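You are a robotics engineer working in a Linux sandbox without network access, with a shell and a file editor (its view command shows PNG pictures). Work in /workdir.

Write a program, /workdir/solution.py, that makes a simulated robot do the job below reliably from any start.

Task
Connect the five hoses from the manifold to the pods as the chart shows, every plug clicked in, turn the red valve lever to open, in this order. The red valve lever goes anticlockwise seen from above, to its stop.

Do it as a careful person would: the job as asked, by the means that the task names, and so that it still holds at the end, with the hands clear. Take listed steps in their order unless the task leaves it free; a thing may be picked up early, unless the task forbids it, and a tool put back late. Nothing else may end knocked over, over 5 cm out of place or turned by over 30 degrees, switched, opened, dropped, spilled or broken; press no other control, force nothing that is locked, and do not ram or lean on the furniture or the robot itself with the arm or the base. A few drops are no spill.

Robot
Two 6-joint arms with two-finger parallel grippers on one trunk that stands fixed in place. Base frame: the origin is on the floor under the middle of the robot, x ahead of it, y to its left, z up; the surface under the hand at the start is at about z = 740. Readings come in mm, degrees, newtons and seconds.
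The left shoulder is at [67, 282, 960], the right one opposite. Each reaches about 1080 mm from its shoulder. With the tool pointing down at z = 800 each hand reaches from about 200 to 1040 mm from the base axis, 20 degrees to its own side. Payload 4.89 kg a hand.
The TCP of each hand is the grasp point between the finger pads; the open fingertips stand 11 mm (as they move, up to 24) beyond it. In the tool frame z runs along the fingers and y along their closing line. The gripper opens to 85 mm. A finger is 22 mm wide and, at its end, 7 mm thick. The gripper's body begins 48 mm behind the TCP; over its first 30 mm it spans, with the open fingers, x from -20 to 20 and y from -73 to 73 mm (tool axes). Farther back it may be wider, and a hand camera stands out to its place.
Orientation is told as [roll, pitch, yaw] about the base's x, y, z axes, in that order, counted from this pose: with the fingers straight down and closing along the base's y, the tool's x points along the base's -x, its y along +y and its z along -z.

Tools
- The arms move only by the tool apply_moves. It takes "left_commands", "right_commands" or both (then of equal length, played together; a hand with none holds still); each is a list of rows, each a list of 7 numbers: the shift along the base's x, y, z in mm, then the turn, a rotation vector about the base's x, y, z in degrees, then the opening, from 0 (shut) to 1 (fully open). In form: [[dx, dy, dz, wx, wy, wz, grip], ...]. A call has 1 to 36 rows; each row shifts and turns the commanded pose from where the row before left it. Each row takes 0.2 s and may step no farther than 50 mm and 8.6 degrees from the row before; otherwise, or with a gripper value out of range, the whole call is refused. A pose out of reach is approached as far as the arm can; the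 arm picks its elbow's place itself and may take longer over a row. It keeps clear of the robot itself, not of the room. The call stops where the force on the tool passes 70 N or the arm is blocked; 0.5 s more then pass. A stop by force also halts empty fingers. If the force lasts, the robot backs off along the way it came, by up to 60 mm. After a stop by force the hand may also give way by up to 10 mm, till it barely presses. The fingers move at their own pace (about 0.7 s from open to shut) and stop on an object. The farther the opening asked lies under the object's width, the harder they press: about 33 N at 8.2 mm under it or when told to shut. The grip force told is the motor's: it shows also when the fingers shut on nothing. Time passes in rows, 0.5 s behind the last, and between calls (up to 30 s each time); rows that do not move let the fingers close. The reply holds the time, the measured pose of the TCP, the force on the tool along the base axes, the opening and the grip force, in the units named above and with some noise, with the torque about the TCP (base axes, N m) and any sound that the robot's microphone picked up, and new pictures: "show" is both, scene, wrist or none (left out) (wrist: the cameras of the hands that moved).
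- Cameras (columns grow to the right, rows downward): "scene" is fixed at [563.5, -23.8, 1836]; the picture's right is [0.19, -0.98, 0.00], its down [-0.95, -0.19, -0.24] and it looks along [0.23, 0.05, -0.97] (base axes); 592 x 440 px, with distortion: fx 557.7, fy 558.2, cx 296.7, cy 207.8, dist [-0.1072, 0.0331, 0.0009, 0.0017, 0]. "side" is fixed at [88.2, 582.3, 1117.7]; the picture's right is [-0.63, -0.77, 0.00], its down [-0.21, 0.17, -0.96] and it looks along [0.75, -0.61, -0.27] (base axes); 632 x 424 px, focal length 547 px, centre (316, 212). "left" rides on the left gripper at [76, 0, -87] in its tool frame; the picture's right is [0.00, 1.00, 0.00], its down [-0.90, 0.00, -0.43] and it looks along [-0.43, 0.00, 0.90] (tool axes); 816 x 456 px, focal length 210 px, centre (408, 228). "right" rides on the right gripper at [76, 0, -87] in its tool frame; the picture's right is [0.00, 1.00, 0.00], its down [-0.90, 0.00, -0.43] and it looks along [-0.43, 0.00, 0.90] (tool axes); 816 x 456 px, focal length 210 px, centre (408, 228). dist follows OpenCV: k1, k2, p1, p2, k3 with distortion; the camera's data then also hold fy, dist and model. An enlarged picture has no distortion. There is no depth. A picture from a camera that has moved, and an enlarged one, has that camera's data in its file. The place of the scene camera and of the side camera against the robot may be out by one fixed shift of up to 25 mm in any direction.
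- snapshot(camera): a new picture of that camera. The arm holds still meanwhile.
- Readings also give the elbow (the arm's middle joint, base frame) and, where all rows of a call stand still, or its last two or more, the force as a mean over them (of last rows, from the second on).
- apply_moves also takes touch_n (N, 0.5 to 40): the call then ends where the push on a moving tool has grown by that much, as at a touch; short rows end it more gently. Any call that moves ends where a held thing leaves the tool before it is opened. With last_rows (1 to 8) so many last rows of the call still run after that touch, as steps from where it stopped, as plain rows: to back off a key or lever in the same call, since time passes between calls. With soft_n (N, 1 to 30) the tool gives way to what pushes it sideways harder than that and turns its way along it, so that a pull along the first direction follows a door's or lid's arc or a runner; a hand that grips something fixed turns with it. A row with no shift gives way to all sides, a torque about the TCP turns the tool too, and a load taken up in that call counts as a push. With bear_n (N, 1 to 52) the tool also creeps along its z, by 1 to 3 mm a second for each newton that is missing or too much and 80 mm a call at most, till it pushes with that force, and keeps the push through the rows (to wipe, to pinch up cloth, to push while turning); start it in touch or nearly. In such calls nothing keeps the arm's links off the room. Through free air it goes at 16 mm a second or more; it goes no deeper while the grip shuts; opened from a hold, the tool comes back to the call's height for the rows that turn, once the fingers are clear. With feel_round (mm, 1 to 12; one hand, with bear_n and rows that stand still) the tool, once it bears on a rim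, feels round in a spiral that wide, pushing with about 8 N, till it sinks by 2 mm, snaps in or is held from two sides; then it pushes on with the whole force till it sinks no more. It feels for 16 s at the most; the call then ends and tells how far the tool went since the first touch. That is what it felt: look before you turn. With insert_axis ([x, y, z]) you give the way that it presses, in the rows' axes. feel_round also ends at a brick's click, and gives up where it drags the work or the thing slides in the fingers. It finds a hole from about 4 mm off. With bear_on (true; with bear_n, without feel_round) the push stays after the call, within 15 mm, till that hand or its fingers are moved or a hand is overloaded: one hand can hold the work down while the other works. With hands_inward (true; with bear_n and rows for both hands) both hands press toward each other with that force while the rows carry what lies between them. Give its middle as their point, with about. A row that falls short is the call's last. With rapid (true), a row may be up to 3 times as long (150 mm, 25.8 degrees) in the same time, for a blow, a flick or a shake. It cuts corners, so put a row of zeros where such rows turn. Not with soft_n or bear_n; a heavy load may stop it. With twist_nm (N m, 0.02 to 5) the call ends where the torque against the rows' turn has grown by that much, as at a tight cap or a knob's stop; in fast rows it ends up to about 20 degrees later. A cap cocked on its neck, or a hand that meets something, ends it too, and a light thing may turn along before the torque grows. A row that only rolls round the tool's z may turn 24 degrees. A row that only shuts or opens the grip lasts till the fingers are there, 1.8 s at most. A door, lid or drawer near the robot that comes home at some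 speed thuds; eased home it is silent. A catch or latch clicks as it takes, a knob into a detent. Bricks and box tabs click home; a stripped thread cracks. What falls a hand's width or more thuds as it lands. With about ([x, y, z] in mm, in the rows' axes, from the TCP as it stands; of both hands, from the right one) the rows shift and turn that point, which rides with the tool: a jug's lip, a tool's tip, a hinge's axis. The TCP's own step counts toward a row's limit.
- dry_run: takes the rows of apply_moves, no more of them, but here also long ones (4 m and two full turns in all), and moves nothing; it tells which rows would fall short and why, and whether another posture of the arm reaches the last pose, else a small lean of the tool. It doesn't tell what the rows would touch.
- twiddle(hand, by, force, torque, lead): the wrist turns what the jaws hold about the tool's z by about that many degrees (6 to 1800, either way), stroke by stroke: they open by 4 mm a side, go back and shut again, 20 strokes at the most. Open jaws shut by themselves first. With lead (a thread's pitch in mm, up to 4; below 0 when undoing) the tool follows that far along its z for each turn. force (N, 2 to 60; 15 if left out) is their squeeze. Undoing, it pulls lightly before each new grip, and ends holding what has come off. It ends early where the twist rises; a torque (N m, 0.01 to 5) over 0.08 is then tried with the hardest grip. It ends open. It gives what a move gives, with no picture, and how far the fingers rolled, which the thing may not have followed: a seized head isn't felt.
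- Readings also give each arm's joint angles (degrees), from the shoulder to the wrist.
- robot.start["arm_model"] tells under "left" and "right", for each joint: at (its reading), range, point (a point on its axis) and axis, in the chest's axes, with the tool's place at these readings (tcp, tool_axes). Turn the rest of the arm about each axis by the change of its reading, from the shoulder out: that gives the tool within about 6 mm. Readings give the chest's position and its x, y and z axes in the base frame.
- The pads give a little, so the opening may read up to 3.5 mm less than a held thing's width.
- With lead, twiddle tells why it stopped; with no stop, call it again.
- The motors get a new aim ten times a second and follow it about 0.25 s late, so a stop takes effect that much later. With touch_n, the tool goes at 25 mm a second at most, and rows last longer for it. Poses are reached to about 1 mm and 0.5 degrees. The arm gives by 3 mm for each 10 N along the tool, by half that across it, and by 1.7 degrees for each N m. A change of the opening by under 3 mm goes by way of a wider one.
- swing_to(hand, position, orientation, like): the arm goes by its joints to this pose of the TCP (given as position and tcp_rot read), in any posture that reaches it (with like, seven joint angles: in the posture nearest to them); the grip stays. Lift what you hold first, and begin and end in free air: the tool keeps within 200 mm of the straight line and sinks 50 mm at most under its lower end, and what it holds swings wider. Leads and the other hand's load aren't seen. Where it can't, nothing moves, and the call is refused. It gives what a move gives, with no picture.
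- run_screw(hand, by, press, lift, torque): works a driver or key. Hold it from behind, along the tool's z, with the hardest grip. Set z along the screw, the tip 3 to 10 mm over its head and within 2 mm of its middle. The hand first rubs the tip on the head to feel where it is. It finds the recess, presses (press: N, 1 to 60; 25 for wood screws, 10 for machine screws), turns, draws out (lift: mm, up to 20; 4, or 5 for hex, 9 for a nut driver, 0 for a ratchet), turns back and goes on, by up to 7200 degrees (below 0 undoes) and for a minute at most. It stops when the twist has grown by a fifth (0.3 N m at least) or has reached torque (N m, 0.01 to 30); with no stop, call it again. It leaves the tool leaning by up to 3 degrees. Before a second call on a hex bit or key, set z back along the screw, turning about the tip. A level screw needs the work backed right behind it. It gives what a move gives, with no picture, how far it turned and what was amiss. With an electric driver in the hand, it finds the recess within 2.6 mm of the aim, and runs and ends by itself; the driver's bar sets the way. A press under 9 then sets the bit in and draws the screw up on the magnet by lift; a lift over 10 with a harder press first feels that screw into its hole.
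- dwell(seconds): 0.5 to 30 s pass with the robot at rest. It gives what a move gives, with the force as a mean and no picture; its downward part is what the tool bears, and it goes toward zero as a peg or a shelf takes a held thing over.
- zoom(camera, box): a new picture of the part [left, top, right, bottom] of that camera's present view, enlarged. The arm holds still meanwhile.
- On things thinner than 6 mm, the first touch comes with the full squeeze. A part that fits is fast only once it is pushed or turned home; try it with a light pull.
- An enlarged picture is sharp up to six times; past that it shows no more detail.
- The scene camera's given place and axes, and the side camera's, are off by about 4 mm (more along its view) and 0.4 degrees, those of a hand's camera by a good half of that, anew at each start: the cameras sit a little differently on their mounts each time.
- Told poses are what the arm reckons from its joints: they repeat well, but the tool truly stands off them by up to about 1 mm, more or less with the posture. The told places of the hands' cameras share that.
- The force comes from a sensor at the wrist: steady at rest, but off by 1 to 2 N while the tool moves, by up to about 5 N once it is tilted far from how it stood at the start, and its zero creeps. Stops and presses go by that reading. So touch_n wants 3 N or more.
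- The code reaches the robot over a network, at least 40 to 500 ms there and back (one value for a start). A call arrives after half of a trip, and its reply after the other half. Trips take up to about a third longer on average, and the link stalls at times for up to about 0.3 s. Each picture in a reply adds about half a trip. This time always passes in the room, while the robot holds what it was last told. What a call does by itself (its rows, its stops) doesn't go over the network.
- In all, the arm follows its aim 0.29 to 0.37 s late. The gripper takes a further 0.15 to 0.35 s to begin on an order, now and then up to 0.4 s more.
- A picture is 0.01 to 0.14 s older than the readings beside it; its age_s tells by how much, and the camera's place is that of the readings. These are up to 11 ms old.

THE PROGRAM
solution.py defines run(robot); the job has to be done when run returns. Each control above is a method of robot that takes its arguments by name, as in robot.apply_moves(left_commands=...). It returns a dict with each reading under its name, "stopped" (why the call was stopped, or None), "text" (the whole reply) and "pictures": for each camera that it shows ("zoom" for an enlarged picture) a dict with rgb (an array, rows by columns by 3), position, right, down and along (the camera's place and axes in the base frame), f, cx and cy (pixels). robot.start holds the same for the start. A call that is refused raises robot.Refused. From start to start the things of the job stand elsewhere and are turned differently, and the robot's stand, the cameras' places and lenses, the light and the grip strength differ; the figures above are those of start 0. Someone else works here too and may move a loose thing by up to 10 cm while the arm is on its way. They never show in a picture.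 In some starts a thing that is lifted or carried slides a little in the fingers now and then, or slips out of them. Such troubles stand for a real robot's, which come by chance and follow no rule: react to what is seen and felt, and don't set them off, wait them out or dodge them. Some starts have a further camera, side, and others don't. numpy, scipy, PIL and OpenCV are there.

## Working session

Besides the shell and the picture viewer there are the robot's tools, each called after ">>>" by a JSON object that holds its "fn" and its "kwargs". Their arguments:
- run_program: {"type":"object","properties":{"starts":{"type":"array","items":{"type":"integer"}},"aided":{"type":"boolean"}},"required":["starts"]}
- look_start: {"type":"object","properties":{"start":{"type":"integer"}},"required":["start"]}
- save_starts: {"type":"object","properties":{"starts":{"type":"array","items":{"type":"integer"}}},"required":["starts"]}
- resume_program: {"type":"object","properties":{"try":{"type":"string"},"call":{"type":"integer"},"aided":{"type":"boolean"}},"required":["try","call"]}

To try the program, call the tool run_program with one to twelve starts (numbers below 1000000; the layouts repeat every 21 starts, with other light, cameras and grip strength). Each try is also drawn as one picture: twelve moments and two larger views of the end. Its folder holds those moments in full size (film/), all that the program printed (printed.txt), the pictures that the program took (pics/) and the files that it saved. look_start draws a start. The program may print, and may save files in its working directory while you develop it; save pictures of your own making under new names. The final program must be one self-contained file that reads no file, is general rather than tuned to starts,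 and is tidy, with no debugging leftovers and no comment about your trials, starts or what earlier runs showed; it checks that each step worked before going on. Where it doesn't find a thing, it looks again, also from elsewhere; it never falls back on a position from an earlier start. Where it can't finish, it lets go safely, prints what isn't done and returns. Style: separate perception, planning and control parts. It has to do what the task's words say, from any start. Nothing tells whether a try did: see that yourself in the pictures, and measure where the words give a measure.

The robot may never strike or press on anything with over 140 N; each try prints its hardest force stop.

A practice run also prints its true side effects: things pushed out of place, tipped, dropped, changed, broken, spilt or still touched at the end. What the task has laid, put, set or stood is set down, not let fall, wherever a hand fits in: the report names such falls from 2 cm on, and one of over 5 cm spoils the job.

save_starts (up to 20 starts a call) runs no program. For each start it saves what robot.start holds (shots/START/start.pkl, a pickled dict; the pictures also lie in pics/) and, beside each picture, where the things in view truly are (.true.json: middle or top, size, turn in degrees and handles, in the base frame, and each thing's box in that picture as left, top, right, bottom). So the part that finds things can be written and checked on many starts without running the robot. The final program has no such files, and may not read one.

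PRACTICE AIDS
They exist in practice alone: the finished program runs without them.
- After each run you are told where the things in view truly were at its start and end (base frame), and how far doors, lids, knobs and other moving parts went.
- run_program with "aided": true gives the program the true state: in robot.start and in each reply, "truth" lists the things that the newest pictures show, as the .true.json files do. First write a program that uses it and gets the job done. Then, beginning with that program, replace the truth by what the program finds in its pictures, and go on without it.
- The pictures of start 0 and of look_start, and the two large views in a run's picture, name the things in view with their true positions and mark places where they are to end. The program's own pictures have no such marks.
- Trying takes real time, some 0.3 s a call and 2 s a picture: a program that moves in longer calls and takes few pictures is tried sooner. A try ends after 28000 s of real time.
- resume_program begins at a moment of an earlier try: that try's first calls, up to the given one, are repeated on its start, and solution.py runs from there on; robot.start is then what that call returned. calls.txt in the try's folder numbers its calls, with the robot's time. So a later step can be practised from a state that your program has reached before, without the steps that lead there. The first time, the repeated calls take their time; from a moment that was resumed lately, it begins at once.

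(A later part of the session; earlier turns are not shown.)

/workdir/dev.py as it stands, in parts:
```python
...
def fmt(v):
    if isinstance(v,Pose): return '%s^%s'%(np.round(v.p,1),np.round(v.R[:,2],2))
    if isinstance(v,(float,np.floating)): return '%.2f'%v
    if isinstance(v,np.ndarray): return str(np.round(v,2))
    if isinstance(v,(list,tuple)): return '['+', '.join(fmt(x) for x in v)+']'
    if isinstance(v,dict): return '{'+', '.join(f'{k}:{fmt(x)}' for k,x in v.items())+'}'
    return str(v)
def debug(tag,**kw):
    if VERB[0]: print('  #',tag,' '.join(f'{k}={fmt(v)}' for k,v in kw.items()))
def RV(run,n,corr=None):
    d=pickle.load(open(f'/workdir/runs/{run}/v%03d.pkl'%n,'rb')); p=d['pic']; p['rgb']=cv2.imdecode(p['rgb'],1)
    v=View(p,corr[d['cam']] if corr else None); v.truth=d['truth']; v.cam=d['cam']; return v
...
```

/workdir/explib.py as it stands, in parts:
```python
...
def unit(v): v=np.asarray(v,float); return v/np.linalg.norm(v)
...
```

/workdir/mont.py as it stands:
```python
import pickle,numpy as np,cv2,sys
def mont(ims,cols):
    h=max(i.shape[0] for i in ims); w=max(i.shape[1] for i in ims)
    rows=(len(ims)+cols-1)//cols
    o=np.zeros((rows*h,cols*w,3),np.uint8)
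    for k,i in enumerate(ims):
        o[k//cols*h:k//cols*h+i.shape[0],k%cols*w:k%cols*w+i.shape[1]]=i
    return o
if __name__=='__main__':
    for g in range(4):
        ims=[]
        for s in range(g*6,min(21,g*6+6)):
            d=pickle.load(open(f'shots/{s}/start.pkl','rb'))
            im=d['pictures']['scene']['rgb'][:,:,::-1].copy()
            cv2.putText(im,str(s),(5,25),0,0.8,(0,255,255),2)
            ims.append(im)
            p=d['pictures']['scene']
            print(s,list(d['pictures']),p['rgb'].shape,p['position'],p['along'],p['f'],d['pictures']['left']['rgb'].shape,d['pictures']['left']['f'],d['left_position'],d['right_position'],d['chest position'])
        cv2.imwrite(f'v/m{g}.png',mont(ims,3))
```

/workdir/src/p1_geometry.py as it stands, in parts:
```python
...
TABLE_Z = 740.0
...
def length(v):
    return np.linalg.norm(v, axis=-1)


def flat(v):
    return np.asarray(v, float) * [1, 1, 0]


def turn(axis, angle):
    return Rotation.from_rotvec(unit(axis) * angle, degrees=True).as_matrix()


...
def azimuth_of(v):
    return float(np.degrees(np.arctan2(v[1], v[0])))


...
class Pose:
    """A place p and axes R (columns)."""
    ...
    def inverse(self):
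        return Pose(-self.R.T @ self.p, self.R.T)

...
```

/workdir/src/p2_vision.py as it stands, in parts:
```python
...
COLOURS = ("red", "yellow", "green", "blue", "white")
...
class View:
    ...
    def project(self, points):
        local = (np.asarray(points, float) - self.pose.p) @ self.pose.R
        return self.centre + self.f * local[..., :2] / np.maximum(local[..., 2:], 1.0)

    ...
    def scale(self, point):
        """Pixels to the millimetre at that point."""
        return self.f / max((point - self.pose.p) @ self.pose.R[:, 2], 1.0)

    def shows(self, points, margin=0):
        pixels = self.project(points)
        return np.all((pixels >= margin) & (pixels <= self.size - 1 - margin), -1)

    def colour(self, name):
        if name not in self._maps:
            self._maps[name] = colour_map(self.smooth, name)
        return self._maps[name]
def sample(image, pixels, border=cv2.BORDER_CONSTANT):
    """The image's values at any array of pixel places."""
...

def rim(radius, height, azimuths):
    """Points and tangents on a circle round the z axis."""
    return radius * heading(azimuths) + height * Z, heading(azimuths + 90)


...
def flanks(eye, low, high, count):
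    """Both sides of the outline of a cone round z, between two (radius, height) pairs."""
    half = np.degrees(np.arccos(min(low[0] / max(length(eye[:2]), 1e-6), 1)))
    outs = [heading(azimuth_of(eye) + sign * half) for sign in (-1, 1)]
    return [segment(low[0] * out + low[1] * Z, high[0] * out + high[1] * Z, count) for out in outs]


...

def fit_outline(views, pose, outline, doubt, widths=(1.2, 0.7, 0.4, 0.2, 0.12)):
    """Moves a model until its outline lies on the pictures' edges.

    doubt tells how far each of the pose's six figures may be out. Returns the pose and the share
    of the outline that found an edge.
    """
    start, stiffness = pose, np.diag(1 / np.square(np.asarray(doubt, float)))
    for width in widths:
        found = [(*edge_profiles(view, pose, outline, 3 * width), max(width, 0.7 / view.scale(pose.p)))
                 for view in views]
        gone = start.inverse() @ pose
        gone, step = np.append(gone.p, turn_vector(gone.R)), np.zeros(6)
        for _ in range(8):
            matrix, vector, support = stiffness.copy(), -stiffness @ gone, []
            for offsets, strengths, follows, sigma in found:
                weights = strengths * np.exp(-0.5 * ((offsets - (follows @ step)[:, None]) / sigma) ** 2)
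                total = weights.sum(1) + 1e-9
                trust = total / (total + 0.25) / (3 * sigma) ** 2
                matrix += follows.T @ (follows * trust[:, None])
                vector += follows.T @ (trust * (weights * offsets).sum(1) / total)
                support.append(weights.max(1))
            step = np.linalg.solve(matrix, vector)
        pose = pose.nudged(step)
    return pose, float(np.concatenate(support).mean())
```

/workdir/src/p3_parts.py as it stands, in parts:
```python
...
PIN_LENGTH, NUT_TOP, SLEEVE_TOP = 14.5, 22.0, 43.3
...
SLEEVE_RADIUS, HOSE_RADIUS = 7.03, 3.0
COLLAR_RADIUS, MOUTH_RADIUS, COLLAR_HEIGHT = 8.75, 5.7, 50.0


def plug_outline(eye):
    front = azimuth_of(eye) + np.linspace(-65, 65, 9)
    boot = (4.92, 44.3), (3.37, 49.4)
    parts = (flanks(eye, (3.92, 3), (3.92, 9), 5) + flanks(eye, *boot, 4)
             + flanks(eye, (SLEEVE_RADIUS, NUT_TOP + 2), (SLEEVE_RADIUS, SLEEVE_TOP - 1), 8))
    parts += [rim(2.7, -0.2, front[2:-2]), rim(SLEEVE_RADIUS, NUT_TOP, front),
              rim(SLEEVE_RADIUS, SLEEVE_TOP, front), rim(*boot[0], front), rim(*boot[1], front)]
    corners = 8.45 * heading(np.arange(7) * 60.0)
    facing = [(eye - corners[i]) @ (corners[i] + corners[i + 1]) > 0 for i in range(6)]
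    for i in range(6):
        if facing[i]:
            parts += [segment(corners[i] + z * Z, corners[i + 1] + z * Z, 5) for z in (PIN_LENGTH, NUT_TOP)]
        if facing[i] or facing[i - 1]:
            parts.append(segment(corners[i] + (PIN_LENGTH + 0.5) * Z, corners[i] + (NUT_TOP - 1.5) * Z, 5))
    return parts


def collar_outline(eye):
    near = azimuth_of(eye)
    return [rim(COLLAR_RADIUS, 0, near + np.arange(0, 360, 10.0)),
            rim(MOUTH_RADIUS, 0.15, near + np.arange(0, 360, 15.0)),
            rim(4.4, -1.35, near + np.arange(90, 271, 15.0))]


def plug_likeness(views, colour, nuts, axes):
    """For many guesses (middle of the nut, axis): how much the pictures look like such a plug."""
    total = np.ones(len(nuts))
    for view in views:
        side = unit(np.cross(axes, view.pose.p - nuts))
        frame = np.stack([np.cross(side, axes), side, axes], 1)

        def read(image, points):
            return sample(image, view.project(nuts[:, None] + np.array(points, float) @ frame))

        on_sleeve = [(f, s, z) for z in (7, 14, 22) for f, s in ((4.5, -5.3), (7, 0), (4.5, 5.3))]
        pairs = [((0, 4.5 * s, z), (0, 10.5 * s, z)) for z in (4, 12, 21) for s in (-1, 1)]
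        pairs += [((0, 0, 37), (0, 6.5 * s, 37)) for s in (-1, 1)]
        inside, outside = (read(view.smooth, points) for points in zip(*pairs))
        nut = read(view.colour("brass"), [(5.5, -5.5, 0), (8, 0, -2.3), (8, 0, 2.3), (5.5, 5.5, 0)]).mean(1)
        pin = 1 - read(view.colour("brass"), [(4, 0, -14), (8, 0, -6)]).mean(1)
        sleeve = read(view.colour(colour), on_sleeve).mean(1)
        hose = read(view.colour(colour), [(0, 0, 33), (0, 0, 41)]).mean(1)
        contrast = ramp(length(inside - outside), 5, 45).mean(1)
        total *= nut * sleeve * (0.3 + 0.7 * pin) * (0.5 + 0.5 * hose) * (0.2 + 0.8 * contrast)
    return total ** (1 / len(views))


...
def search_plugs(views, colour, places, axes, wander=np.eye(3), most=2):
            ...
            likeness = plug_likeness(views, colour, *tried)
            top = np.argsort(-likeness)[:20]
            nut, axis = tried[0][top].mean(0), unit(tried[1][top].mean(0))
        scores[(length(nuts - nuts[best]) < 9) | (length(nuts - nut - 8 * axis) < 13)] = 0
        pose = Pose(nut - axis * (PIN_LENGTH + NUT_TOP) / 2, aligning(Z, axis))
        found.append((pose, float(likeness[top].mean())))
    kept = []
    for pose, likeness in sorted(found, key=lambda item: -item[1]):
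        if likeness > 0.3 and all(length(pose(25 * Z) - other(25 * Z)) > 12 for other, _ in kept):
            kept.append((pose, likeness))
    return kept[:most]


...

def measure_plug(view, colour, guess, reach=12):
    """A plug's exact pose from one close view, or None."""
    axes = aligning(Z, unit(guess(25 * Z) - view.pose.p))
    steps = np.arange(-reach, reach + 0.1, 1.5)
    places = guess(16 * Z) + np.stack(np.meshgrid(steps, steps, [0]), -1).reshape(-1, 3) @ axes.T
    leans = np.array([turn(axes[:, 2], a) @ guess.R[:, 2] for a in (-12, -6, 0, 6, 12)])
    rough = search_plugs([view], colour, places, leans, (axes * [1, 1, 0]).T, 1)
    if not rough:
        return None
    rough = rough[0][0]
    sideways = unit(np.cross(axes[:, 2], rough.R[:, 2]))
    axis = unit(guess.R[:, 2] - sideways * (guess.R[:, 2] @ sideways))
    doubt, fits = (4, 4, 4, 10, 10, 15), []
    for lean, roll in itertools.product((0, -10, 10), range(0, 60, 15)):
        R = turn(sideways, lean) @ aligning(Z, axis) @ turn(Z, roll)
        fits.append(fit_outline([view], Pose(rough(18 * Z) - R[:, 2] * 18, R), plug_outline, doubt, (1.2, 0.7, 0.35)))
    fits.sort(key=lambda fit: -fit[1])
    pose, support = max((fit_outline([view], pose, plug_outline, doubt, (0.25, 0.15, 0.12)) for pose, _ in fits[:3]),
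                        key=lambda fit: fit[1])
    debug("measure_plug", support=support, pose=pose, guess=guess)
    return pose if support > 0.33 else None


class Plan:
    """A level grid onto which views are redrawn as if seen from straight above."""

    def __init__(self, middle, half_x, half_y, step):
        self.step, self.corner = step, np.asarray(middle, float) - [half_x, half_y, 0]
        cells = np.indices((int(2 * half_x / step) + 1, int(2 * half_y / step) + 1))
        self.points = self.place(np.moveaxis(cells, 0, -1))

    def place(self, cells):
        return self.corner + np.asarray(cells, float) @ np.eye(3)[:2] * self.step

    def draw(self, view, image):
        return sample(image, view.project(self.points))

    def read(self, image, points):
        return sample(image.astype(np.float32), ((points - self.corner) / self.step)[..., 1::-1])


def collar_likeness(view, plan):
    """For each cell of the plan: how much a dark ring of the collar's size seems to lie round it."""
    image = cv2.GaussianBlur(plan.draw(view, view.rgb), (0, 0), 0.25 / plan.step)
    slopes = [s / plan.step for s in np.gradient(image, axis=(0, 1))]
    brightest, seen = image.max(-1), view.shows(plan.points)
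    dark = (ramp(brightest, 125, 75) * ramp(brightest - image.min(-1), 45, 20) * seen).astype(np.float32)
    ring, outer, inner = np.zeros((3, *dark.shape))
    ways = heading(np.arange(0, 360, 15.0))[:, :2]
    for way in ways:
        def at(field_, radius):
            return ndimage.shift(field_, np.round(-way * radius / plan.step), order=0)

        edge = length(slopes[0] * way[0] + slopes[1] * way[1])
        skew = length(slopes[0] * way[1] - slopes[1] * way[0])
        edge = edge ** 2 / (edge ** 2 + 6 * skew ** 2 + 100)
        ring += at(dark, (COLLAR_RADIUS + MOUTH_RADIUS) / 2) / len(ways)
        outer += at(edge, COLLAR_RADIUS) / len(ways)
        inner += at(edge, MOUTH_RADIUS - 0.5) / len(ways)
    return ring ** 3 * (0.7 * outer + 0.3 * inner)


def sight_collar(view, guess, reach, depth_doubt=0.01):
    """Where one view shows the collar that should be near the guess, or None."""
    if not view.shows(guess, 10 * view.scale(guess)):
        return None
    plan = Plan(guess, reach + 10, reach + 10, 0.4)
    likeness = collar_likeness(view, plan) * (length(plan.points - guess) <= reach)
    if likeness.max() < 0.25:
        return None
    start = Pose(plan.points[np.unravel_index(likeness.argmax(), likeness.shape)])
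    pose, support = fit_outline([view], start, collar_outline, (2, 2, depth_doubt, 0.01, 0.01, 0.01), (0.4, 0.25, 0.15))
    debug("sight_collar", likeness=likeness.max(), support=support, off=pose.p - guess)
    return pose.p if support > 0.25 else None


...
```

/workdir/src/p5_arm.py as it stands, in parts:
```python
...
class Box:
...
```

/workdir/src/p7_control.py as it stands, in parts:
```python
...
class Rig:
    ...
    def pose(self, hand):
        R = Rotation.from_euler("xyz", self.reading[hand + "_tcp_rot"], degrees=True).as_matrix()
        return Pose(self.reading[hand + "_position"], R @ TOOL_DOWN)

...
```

View /workdir/v/s.png

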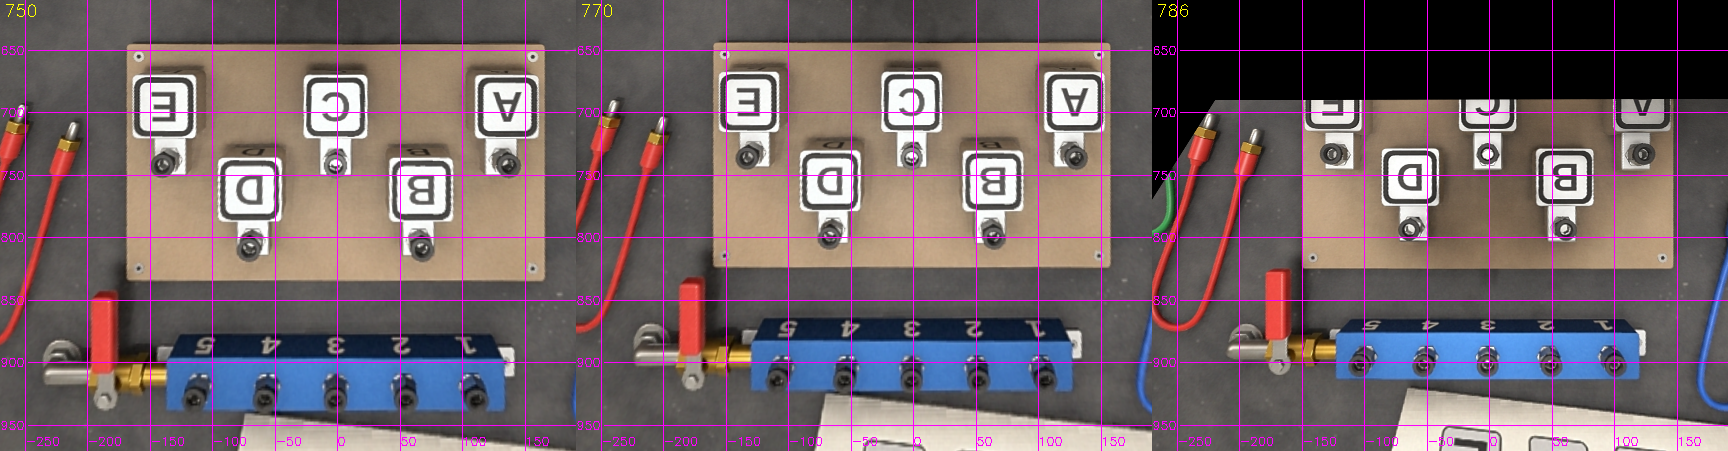

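```bash
cd /workdir; python3 - <<'E'
s=open('src/p3_parts.py').read()
s=s.replace("COLLAR_HEIGHT = 8.75, 5.7, 50.0","COLLAR_HEIGHT = 8.75, 5.7, 46.0")
s=s.replace('''def plug_outline(eye):
    front = azimuth_of(eye) + np.linspace(-65, 65, 9)
    boot = (4.92, 44.3), (3.37, 49.4)
    parts = (flanks(eye, (3.92, 3), (3.92, 9), 5) + flanks(eye, *boot, 4)
             + flanks(eye, (SLEEVE_RADIUS, NUT_TOP + 2), (SLEEVE_RADIUS, SLEEVE_TOP - 1), 8))
''','''def held_plug_outline(eye):
    """The edges of a plug that finger pads on its sleeve leave in plain view."""
    front = azimuth_of(eye) + np.linspace(-65, 65, 9)
    boot = (4.92, 44.3), (3.37, 49.4)
    parts = flanks(eye, (3.92, 3), (3.92, 9), 5) + flanks(eye, *boot, 4)
''')
s=s.replace('''def collar_outline''','''def plug_outline(eye):
    return held_plug_outline(eye) + flanks(eye, (SLEEVE_RADIUS, NUT_TOP + 2), (SLEEVE_RADIUS, SLEEVE_TOP - 1), 8)


def collar_outline''')
s=s.replace("def measure_plug(view, colour, guess, reach=12):","def measure_plug(view, colour, guess, reach, outline=plug_outline):")
s=s.replace("(0, -10, 10), range","(0, -12, 12, -24, 24), range").replace("R), plug_outline, doubt","R), outline, doubt").replace("pose, plug_outline, doubt","pose, outline, doubt")
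s=s.replace('''        if likeness > 0.3 and all(length(pose(25 * Z) - other(25 * Z)) > 12 for other, _ in kept):
''','''        apart = [max(length(view.project(pose(25 * Z)) - view.project(other(25 * Z))) / view.scale(pose.p)
                     for view in views) for other, _ in kept]
        if likeness > 0.3 and min(apart, default=np.inf) > 14:
''')
s=s.replace("    return total ** (1 / len(views))\n","    return total ** (1 / len(views)) * (0.5 + 0.5 * axes[:, 2] ** 2)\n")
a=s.index("class Plan:"); b=s.index("def collar_likeness")
s=s[:a]+s[b:]
s=s.replace("Plan(guess, reach","Plan(Pose(guess), reach")
open('src/p3_parts.py','w').write(s)
s=open('src/p2_vision.py').read()
s=s.replace('''def rim(radius''','''class Plan:
    """A flat grid (rows along its x, columns along its y) onto which views are redrawn square-on."""

    def __init__(self, pose, half_x, half_y, step):
        self.step, self.pose = step, pose @ Pose([-half_x, -half_y, 0])
        self.shape = int(2 * half_x / step) + 1, int(2 * half_y / step) + 1
        self.points = self.place(np.moveaxis(np.indices(self.shape), 0, -1))

    def place(self, cells):
        return self.pose(np.asarray(cells, float) @ np.eye(3)[:2] * self.step)

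    def cell(self, points):
        return self.pose.inverse()(points)[..., :2] / self.step

    def draw(self, view, image):
        return sample(image, view.project(self.points))

    def mask(self, view, colour):
        return self.draw(view, view.colour(colour)) > 0.5

    def read(self, image, points):
        return sample(image.astype(np.float32), self.cell(points)[..., ::-1], cv2.BORDER_REPLICATE)

    def best(self, scores):
        return self.points[np.unravel_index(scores.argmax(), scores.shape)]

    def depth(self, mask):
        """How far each cell lies inside the mask, in mm."""
        return cv2.distanceTransform(mask.astype(np.uint8), cv2.DIST_L2, cv2.DIST_MASK_PRECISE) * self.step

    def grown(self, mask, by):
        return self.depth(~mask) <= by

    def opened(self, mask, radius):
        return self.grown(self.depth(mask) > radius, radius)

    def closed(self, mask, radius):
        return self.depth(self.grown(mask, radius)) > radius

    def oblong(self, mask):
        """Middle, long direction, length and width of the least rectangle round a mask."""
        corners = self.place(cv2.boxPoints(cv2.minAreaRect(np.argwhere(mask).astype(np.float32))))
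        short, long = sorted(np.diff(corners[:3], axis=0), key=length)
        return corners.mean(0), unit(long), length(long), length(short)


def blobs(mask, least=1):
    """The connected parts of a mask, the largest first."""
    labels, _ = ndimage.label(mask, np.ones((3, 3)))
    sizes = np.bincount(labels.ravel())[1:]
    return [labels == i + 1 for i in np.argsort(-sizes)[:40] if sizes[i] >= least]


def rim(radius''')
s=s.replace('''        return np.all((pixels >= margin) & (pixels <= self.size - 1 - margin), -1)
''','''        return np.all((pixels >= margin) & (pixels <= self.size - 1 - margin), -1)

    def shows_past_fingers(self, points):
        return self.shows(points) & (self.project(points)[..., 1] < self.centre[1] + 0.1 * self.f)
''')
open('src/p2_vision.py','w').write(s)
E
cat > src/p4_scene.py <<'E'

# ======================================================================================
# Perception: the manifold, the pods, the chart, the lever and the loose hoses
# ======================================================================================

POD_TO_SOCKET, POD_HEIGHT, LEVER_HEIGHT = 41.0, 40.0, 48.0
MANIFOLD_HALF_WIDTH, MANIFOLD_HEIGHT = 17.0, 30.0
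CHART_LEAN, CHART_HEIGHT = 29.0, 300.0


def facing_robot(middle, along):
    """A level frame with y along the given line, to the left, and x away from the robot."""
    left = unit(flat(along)) * np.sign(np.cross(middle, along)[2])
    return Pose(middle, np.stack([np.cross(left, Z), left, Z], 1))


def find_manifold(view):
    """The frame of the long blue block, or None."""
    plan = Plan(Pose([800, 0, TABLE_Z + MANIFOLD_HEIGHT]), 350, 600, 2.0)
    bars = [plan.oblong(blob) for blob in blobs(plan.closed(plan.opened(plan.mask(view, "blue"), 8), 16), 800)]
    bars = [bar for bar in bars if 220 < bar[2] < 300 and 25 < bar[3] < 90]
    if not bars:
        return None
    middle, along, _, width = min(bars, key=lambda bar: bar[0][0])
    return facing_robot(middle, along) @ Pose([width / 2 - MANIFOLD_HALF_WIDTH, 0, -MANIFOLD_HEIGHT])


def highest_peaks(plan, scores, count, apart):
    scores, peaks = scores.copy(), []
    for _ in range(count):
        peaks.append((plan.best(scores), scores.max()))
        scores[length(plan.points - peaks[-1][0]) < apart] = -1
    return peaks


def find_sockets(view, manifold):
    """The five ports, the five pods' sockets and the pods' middles, each from left to right; or None."""
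    tops = Plan(manifold @ Pose([-160, 0, POD_HEIGHT]), 140, 240, 1.0)
    corner = np.maximum(np.abs(np.moveaxis(np.indices((45, 45)), 0, -1) - 22.0) - 13, 0)
    seal, beside = np.abs(length(corner) - 5.7) < 1.3, np.abs(np.abs(length(corner) - 5.7) - 2.9) < 0.7
    kernel = (beside / beside.sum() - seal / seal.sum()).astype(np.float32)
    pods = highest_peaks(tops, cv2.filter2D(np.log(tops.draw(view, view.rgb).mean(-1) + 20), -1, kernel), 5, 45)
    plan = Plan(manifold @ Pose([-110, 0, COLLAR_HEIGHT]), 150, 220, 0.6)
    likeness, local = collar_likeness(view, plan), manifold.inverse()(plan.points)
    ports = highest_peaks(plan, likeness * (np.abs(local[..., 0]) < 12) * (np.abs(local[..., 1]) < 125), 5, 35)
    inlets = [highest_peaks(plan, likeness * (length(flat(plan.points - pod - manifold.R[:, 0] * POD_TO_SOCKET)) < 10),
                            1, 0)[0] for pod, _ in pods]
    debug("find_sockets", pods=[s for _, s in pods], ports=[s for _, s in ports], inlets=[s for _, s in inlets])
    if min(score for _, score in pods) < 0.2 or min(score for _, score in ports + inlets) < 0.12:
        return None
    return [np.array(sorted((place for place, _ in group), key=lambda place: -place @ manifold.R[:, 1]))
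            for group in (ports, inlets, pods)]


def glyph(mask):
    """The largest mark in a mask, brought to a standard size."""
    marks = blobs(mask)
    if not marks:
        return np.zeros(256)
    box = marks[0][ndimage.find_objects(marks[0].astype(int))[0]]
    small = cv2.GaussianBlur(cv2.resize(box.astype(np.float32), (16, 16), interpolation=cv2.INTER_AREA), (0, 0), 0.7)
    return unit(small.ravel() - small.mean())


def read_labels(view, manifold, ports, pods):
    """The numerals on the manifold's front and the letters on the pods, as glyphs."""
    def marks(pose, half, sign):
        grey = sign * Plan(pose, half, 14, 0.5).draw(view, view.rgb)[..., 0]
        return glyph(grey > np.percentile(grey, [4, 96]).mean())

    drop = [-MANIFOLD_HALF_WIDTH, 0, MANIFOLD_HEIGHT / 2 - COLLAR_HEIGHT]
    front, top = manifold.R @ turn(Y, -90) @ turn(Z, 180), manifold.R @ turn(Z, 180)
    return ([marks(Pose(port + manifold.R @ drop, front), 12, 1) for port in ports],
            [marks(Pose(pod, top), 14, -1) for pod in pods])


def match_labels(on_chart, on_things):
    """For each label of the chart, the thing that bears it; a near tie goes to the same order."""
    likeness = np.array(on_chart) @ np.array(on_things).T
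    debug("match_labels", diagonal=np.diag(likeness), rest=(likeness - np.eye(5)).max())
    return linear_sum_assignment(-likeness - 0.3 * np.eye(len(likeness)))[1]


def find_chart(view, manifold):
    """The level frame at the middle of the chart's foot and the chart's width, or None."""
    plan = Plan(manifold @ Pose([160, 0, 0]), 135, 480, 1.5)
    grey = plan.draw(view, view.smooth).min(-1)
    sheets = blobs(plan.opened(plan.closed(grey > 0.7 * np.percentile(grey, 95), 8), 12), 8000)
    if not sheets:
        return None
    columns = np.flatnonzero(sheets[0].any(0))
    edge = plan.place(np.c_[sheets[0].argmax(0)[columns], columns])
    lines = [np.abs(np.cross(unit(b - a), edge - a)[:, 2]) < 3 for a, b in zip(edge[::8], edge[80::8])]
    foot = edge[max(lines, key=np.sum)] if lines else edge[:1]
    if length(foot[-1] - foot[0]) < 300:
        return None
    along = np.linalg.svd(foot - foot.mean(0), full_matrices=False)[2][0]
    return facing_robot((foot[0] + foot[-1]) / 2, along), length(foot[-1] - foot[0]) + 10


def read_chart(view, foot, width):
    """The chart's lines as {colour: (numeral, letter)} with the glyphs of both rows, or None."""
    sheet = foot @ Pose(R=turn(Y, CHART_LEAN - 90)) @ Pose([CHART_HEIGHT / 2, 0, 0], turn(Z, 180))
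    plan = Plan(sheet, CHART_HEIGHT / 2 - 8, width / 2 - 8, 1.0)
    blue = plan.mask(view, "blue")
    bars = blobs(plan.opened(plan.closed(blue, 12), 12), 6000)
    if not bars:
        return None
    rows, columns = np.indices(plan.shape)
    below = (rows > rows[bars[0]].mean()) & ~plan.grown(bars[0], 3)
    ends, lowest = {}, []
    for colour in COLOURS[:4]:
        line = plan.opened(plan.mask(view, colour) & below, 1.5)
        if line.sum() < 200:
            return None
        lowest.append(rows[line].max())
        ends[colour] = [columns[line & near].mean() for near in (rows < rows[line].min() + 8, rows > lowest[-1] - 8)]
    grey = plan.draw(view, view.smooth).max(-1)
    band = np.abs(rows - np.median(lowest) - 25) < 21
    ink = plan.opened(band & (grey < np.percentile(grey[band], [2, 40]).mean()), 1.0)
    labels = [sorted(blobs(mask, 60)[:5], key=lambda blob: columns[blob].mean())
              for mask in (~blue & (plan.depth(bars[0]) > 2), ink)]
    if min(map(len, labels)) < 5:
        return None
    lines = {colour: tuple(int(np.argmin([abs(columns[blob].mean() - end) for blob in row]))
                           for row, end in zip(labels, both)) for colour, both in ends.items()}
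    unused = [set(range(5)) - set(taken) for taken in zip(*lines.values())]
    if max(map(len, unused)) > 1:
        return None
    lines["white"] = tuple(rest.pop() for rest in unused)
    return lines, *([glyph(blob) for blob in row] for row in labels)


def find_lever(view, manifold):
    """The middle and the direction of the lever's red grip, or None."""
    plan = Plan(manifold @ Pose([0, 0, LEVER_HEIGHT]), 110, 290, 0.7)
    grips = [plan.oblong(blob) for blob in blobs(plan.opened(plan.closed(plan.mask(view, "red"), 1), 8), 1200)]
    grips = [grip for grip in grips if 42 < grip[2] < 75 and grip[3] < 32]
    return grips[0][:2] if grips else None


@dataclass
class LyingHose:
    """A loose hose as seen from above."""
    points: np.ndarray      # along the middle of the tube
    tangents: np.ndarray
    bend: np.ndarray        # the middle of the bend
    ends: np.ndarray        # halfway between the plugs
    plan: Plan
    free: np.ndarray        # for each cell of the plan, the distance to anything but the bare table
    free_of_others: np.ndarray


def hidden_by(plan, view, boxes):
    hidden = np.zeros(plan.shape, np.uint8)
    eye, level = view.pose.p, plan.pose.p[2]
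    for box in boxes:
        rays = box.corners() - eye
        cells = plan.cell(eye + rays * (level - eye[2]) / np.minimum(rays[:, 2:], -20))
        cv2.fillConvexPoly(hidden, cv2.convexHull(np.round(cells[:, ::-1]).astype(np.int32)), 1)
    return hidden > 0


def hose_masks(plan, view):
    masks = {colour: plan.mask(view, colour) for colour in COLOURS + ("brass",)}
    grey = plan.draw(view, view.smooth).min(-1)
    masks["white"] &= cv2.morphologyEx(grey, cv2.MORPH_TOPHAT, np.ones((int(34 / plan.step),) * 2, np.uint8)) > 55
    return masks


def find_hose(view, colour, middle, solids):
    """The hose of that colour where it lies on the table, or None."""
    plan = Plan(Pose([*middle[:2], TABLE_Z + HOSE_RADIUS + 1]), 300, 360, 0.75)
    masks = hose_masks(plan, view)
    seen = view.shows_past_fingers(plan.points) & ~hidden_by(plan, view, solids)
    pieces = [piece for piece in blobs(plan.closed(masks[colour], 1) & seen, 150) if plan.oblong(piece)[2] > 26]
    if not pieces:
        return None
    own = np.any(pieces, 0)
    own &= blobs(plan.grown(own, 18))[0]
    depth = cv2.GaussianBlur(plan.depth(own), (0, 0), 1.0)
    plugs = [plan.points[blob].mean(0) for blob in blobs(depth > 5.6, 25)[:2]]
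    ridge = own & (depth > 1.6) & (depth > cv2.dilate(depth, np.ones((3, 3))) - 0.25) & ~plan.grown(depth > 4.8, 9)
    points = plan.points[ridge]
    points = points[np.unique(np.round(points / 2), axis=0, return_index=True)[1]]
    if len(points) < 60 or not plugs:
        return None
    tube = plan.points[own]
    kept, tangents = [], []
    for point, near in zip(points, cKDTree(tube).query_ball_point(points, 9)):
        spread, axes = np.linalg.eigh(np.cov(tube[near].T))
        if spread[2] > 3 * spread[1]:
            kept.append(point + axes[:, 1] * ((tube[near].mean(0) - point) @ axes[:, 1]))
            tangents.append(axes[:, 2])
    if len(kept) < 30:
        return None
    ends = np.mean(plugs, 0)
    far = length(tube - ends)
    bend = tube[far > far.max() - 7].mean(0)
    anything = np.any(list(masks.values()), 0) | plan.grown(masks["brass"] & ~masks["yellow"], 3)
    others = plan.opened(anything & ~plan.grown(own, 1.5), 1.0)
    return LyingHose(np.array(kept), np.array(tangents), bend, ends, plan, plan.depth(~(others | own)), plan.depth(~others))


def still_lies(view, colour, hose, place):
    """Whether the view shows the hose where it was seen before, near that place."""
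    plan = Plan(Pose([*place[:2], TABLE_Z + HOSE_RADIUS]), 90, 90, 0.75)
    points = hose.points[view.shows_past_fingers(hose.points) & (length(hose.points - place) < 80)]
    return len(points) > 3 and plan.read(plan.grown(hose_masks(plan, view)[colour], 1.0), points).mean() > 0.7

E
cat > t5.py <<'E'
from dev import *
import time
ims=[]
for r in ('008_start13','008_start16'):
    vl,vr,v6,v8,v10=[RV(r,i) for i in (2,3,6,8,10)]; t=time.time()
    m=find_manifold(v6); print(fmt(m),m.R[:,0]); ports,inl,pods=find_sockets(v6,m); print(ports.T[:2],inl.T[:2],pods.T[:2],sep='\n')
    nums,lets=read_labels(v6,m,ports,pods)
    foot,w=find_chart(v10,m); print(fmt(foot),foot.R[:,0],w); lines,cn,cl=read_chart(v10,foot,w); print(lines,match_labels(cn,nums),match_labels(cl,lets))
    print(find_lever(v6,m),time.time()-t)
    for c in COLOURS:
        v=vr if c in('red','green') else vl; t=time.time()
        h=find_hose(v,c,v.pose.p,[Box(m,(-260,-170,0),(20,170,10)),Box(m,(-20,-240,0),(20,140,45)),Box(m,(-80,-182,40),(0,-158,50)),Box(foot,(0,-w/2,0),(200,w/2,200))])
        print(c,h.bend,h.ends,length(h.bend-h.ends),len(h.points),round(time.time()-t,2))
E
python3 t5.py
```

```text
[907.  -2. 740.]^[0. 0. 1.] [1. 0. 0.]
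  # find_sockets pods=[0.48, 0.47, 0.46, 0.45, 0.44] ports=[0.48, 0.39, 0.38, 0.35, 0.32] inlets=[0.05, 0.39, 0.30, 0.24, 0.35]Traceback (most recent call last):
  File "/workdir/t5.py", line 6, in <module>
    m=find_manifold(v6); print(fmt(m),m.R[:,0]); ports,inl,pods=find_sockets(v6,m); print(ports.T[:2],inl.T[:2],pods.T[:2],sep='\n')
                                                 ^^^^^^^^^^^^^^
TypeError: cannot unpack non-iterable NoneType object
```

```bash
cd /workdir && ls && ls src && wc -l src/*.py && cat build.py && cat dev.py && cat src/dbg.py
```

```text
build.py
dev.py
explib.py
mont.py
pics
runs
shots
show.py
solution.py
src
start0
t1.py
t2.py
t3.py
t4.py
t5.py
v
x1.py
dbg.py
p1_geometry.py
p2_vision.py
p3_parts.py
p4_scene.py
p5_arm.py
p7_control.py
   36 src/dbg.py
   95 src/p1_geometry.py
  194 src/p2_vision.py
  186 src/p3_parts.py
  210 src/p4_scene.py
  186 src/p5_arm.py
   93 src/p7_control.py
 1000 total
import sys,glob,re
# build.py [final] [extra files...]
args=sys.argv[1:]; final=args[:1]==['final']
src=''.join(open(f).read() for f in sorted(glob.glob('/workdir/src/p*.py')))
if final:
    src=''.join(l for l in src.splitlines(True) if not re.match(r'\s*(debug|stash)\(',l)).rstrip()+'\n'
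else:
    for a in args: src+='\n'+open(a).read()
    src+=open('/workdir/src/dbg.py').read()
compile(src,'solution.py','exec'); open('/workdir/solution.py','w').write(src)
import glob,pickle,sys
for f in sorted(glob.glob('/workdir/src/p*.py')): exec(compile(open(f).read(),f,'exec'))
from mont import mont
np.set_printoptions(precision=2,suppress=True,linewidth=160)
def LP(path):
    d=pickle.load(open(path,'rb')); return list(d['rep']['pictures'].values())[0],d
def LV(path): return View(LP(path)[0])
def tool(rep,h): return Pose(rep[h+'_position'],Rotation.from_euler('xyz',rep[h+'_tcp_rot'],degrees=True).as_matrix()@TOOL_DOWN)
def overlay(view,pose,outline,k=2,pad=25):
    pts=np.concatenate([a for a,b in outline(pose.inverse()(view.pose.p))]); px=view.project(pose(pts))
    lo=np.clip(px.min(0)-pad,0,view.size-20).astype(int);hi=np.clip(px.max(0)+pad,lo+10,view.size).astype(int)
    if k>20: k=k/max(hi-lo)
    im=cv2.resize(view.rgb[lo[1]:hi[1],lo[0]:hi[0],::-1].astype(np.uint8),None,fx=k,fy=k,interpolation=cv2.INTER_CUBIC)
    for q in (px-lo+.5)*k-.5: cv2.circle(im,(int(q[0]*16),int(q[1]*16)),20,(255,0,255),-1,cv2.LINE_AA,4)
    return im
VERB=[True]
def fmt(v):
    if isinstance(v,Pose): return '%s^%s'%(np.round(v.p,1),np.round(v.R[:,2],2))
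    if isinstance(v,(float,np.floating)): return '%.2f'%v
    if isinstance(v,np.ndarray): return str(np.round(v,2))
    if isinstance(v,(list,tuple)): return '['+', '.join(fmt(x) for x in v)+']'
    if isinstance(v,dict): return '{'+', '.join(f'{k}:{fmt(x)}' for k,x in v.items())+'}'
    return str(v)
def debug(tag,**kw):
    if VERB[0]: print('  #',tag,' '.join(f'{k}={fmt(v)}' for k,v in kw.items()))
def RV(run,n,corr=None):
    d=pickle.load(open(f'/workdir/runs/{run}/v%03d.pkl'%n,'rb')); p=d['pic']; p['rgb']=cv2.imdecode(p['rgb'],1)
    v=View(p,corr[d['cam']] if corr else None); v.truth=d['truth']; v.cam=d['cam']; return v
def VN(run): return sorted(int(f.split('/v')[-1][:-4]) for f in glob.glob(f'/workdir/runs/{run}/v*.pkl'))
def bgr(v,t=None,k=1):
    im=np.ascontiguousarray((v.rgb if isinstance(v,View) else v)[:,:,::-1]).clip(0,255).astype(np.uint8)
    if k!=1: im=cv2.resize(im,None,fx=k,fy=k,interpolation=cv2.INTER_AREA)
    if t is not None: cv2.putText(im,str(t),(4,16),0,.55,(0,255,255),1)
    return im
def save(ims,cols): cv2.imwrite('/workdir/v/s.png',mont(ims,cols))

# ---- development wrapper ----
import pickle as _pk, time as _tm, traceback as _tb
def fmt(v):
    if isinstance(v,Pose): return '%s^%s'%(np.round(v.p,1),np.round(v.R[:,2],2))
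    if isinstance(v,(float,np.floating)): return '%.2f'%v
    if isinstance(v,np.ndarray): return str(np.round(v,2))
    if isinstance(v,(list,tuple)): return '['+', '.join(fmt(x) for x in v)+']'
    if isinstance(v,dict): return '{'+', '.join(f'{k}:{fmt(x)}' for k,x in v.items())+'}'
    return str(v)
np.set_printoptions(suppress=True,linewidth=200)
def _log(s):
    with open('log.txt','a') as f: f.write(s+'\n')
def debug(tag,**kw): _log('  # %s %s'%(tag,' '.join(f'{k}={fmt(v)}' for k,v in kw.items())))
_N=[0]
def stash(name,obj): _pk.dump(obj,open('%s_%03d.pkl'%(name,_N[0]),'wb'))
class _Proxy:
    def __init__(s,r): s._r=r; s.start=r.start; s.Refused=r.Refused
    def __getattr__(s,name):
        def call(**kw):
            rep=getattr(s._r,name)(**kw); _N[0]+=1
            if name in('zoom','snapshot'):
                p=dict(list(rep['pictures'].values())[0]); p['rgb']=cv2.imencode('.png',p['rgb'])[1]
                _pk.dump(dict(pic=p,cam=kw['camera'],truth=rep.get('truth')),open('v%03d.pkl'%_N[0],'wb'))
                _log('%d %s %s'%(_N[0],name,kw))
            else:
                hs=[h for h in HANDS if h+'_commands' in kw] or HANDS
                extra=[l for l in rep['text'].splitlines() if not l.startswith(('left_','right_','chest','time','truth'))]
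                _log('%d t%.1f %s %s %s %s'%(_N[0],rep['time'],name[:5],{k:(len(v) if 'comm' in k else v) for k,v in kw.items()},' | '.join('%s %s %s F%s w%s/%s'%(h[0].upper(),rep[h+'_position'],rep[h+'_tcp_rot'],rep[h+'_contact_force'],rep[h+'_width'],rep[h+'_grasp_force']) for h in hs),' ; '.join(extra)[:260]))
            return rep
        return call
_run=run
def run(robot):
    t=_tm.time()
    try: _run(_Proxy(robot))
    finally: print('real %.0f s cpu %.0f s'%(_tm.time()-t,_tm.process_time()))
```

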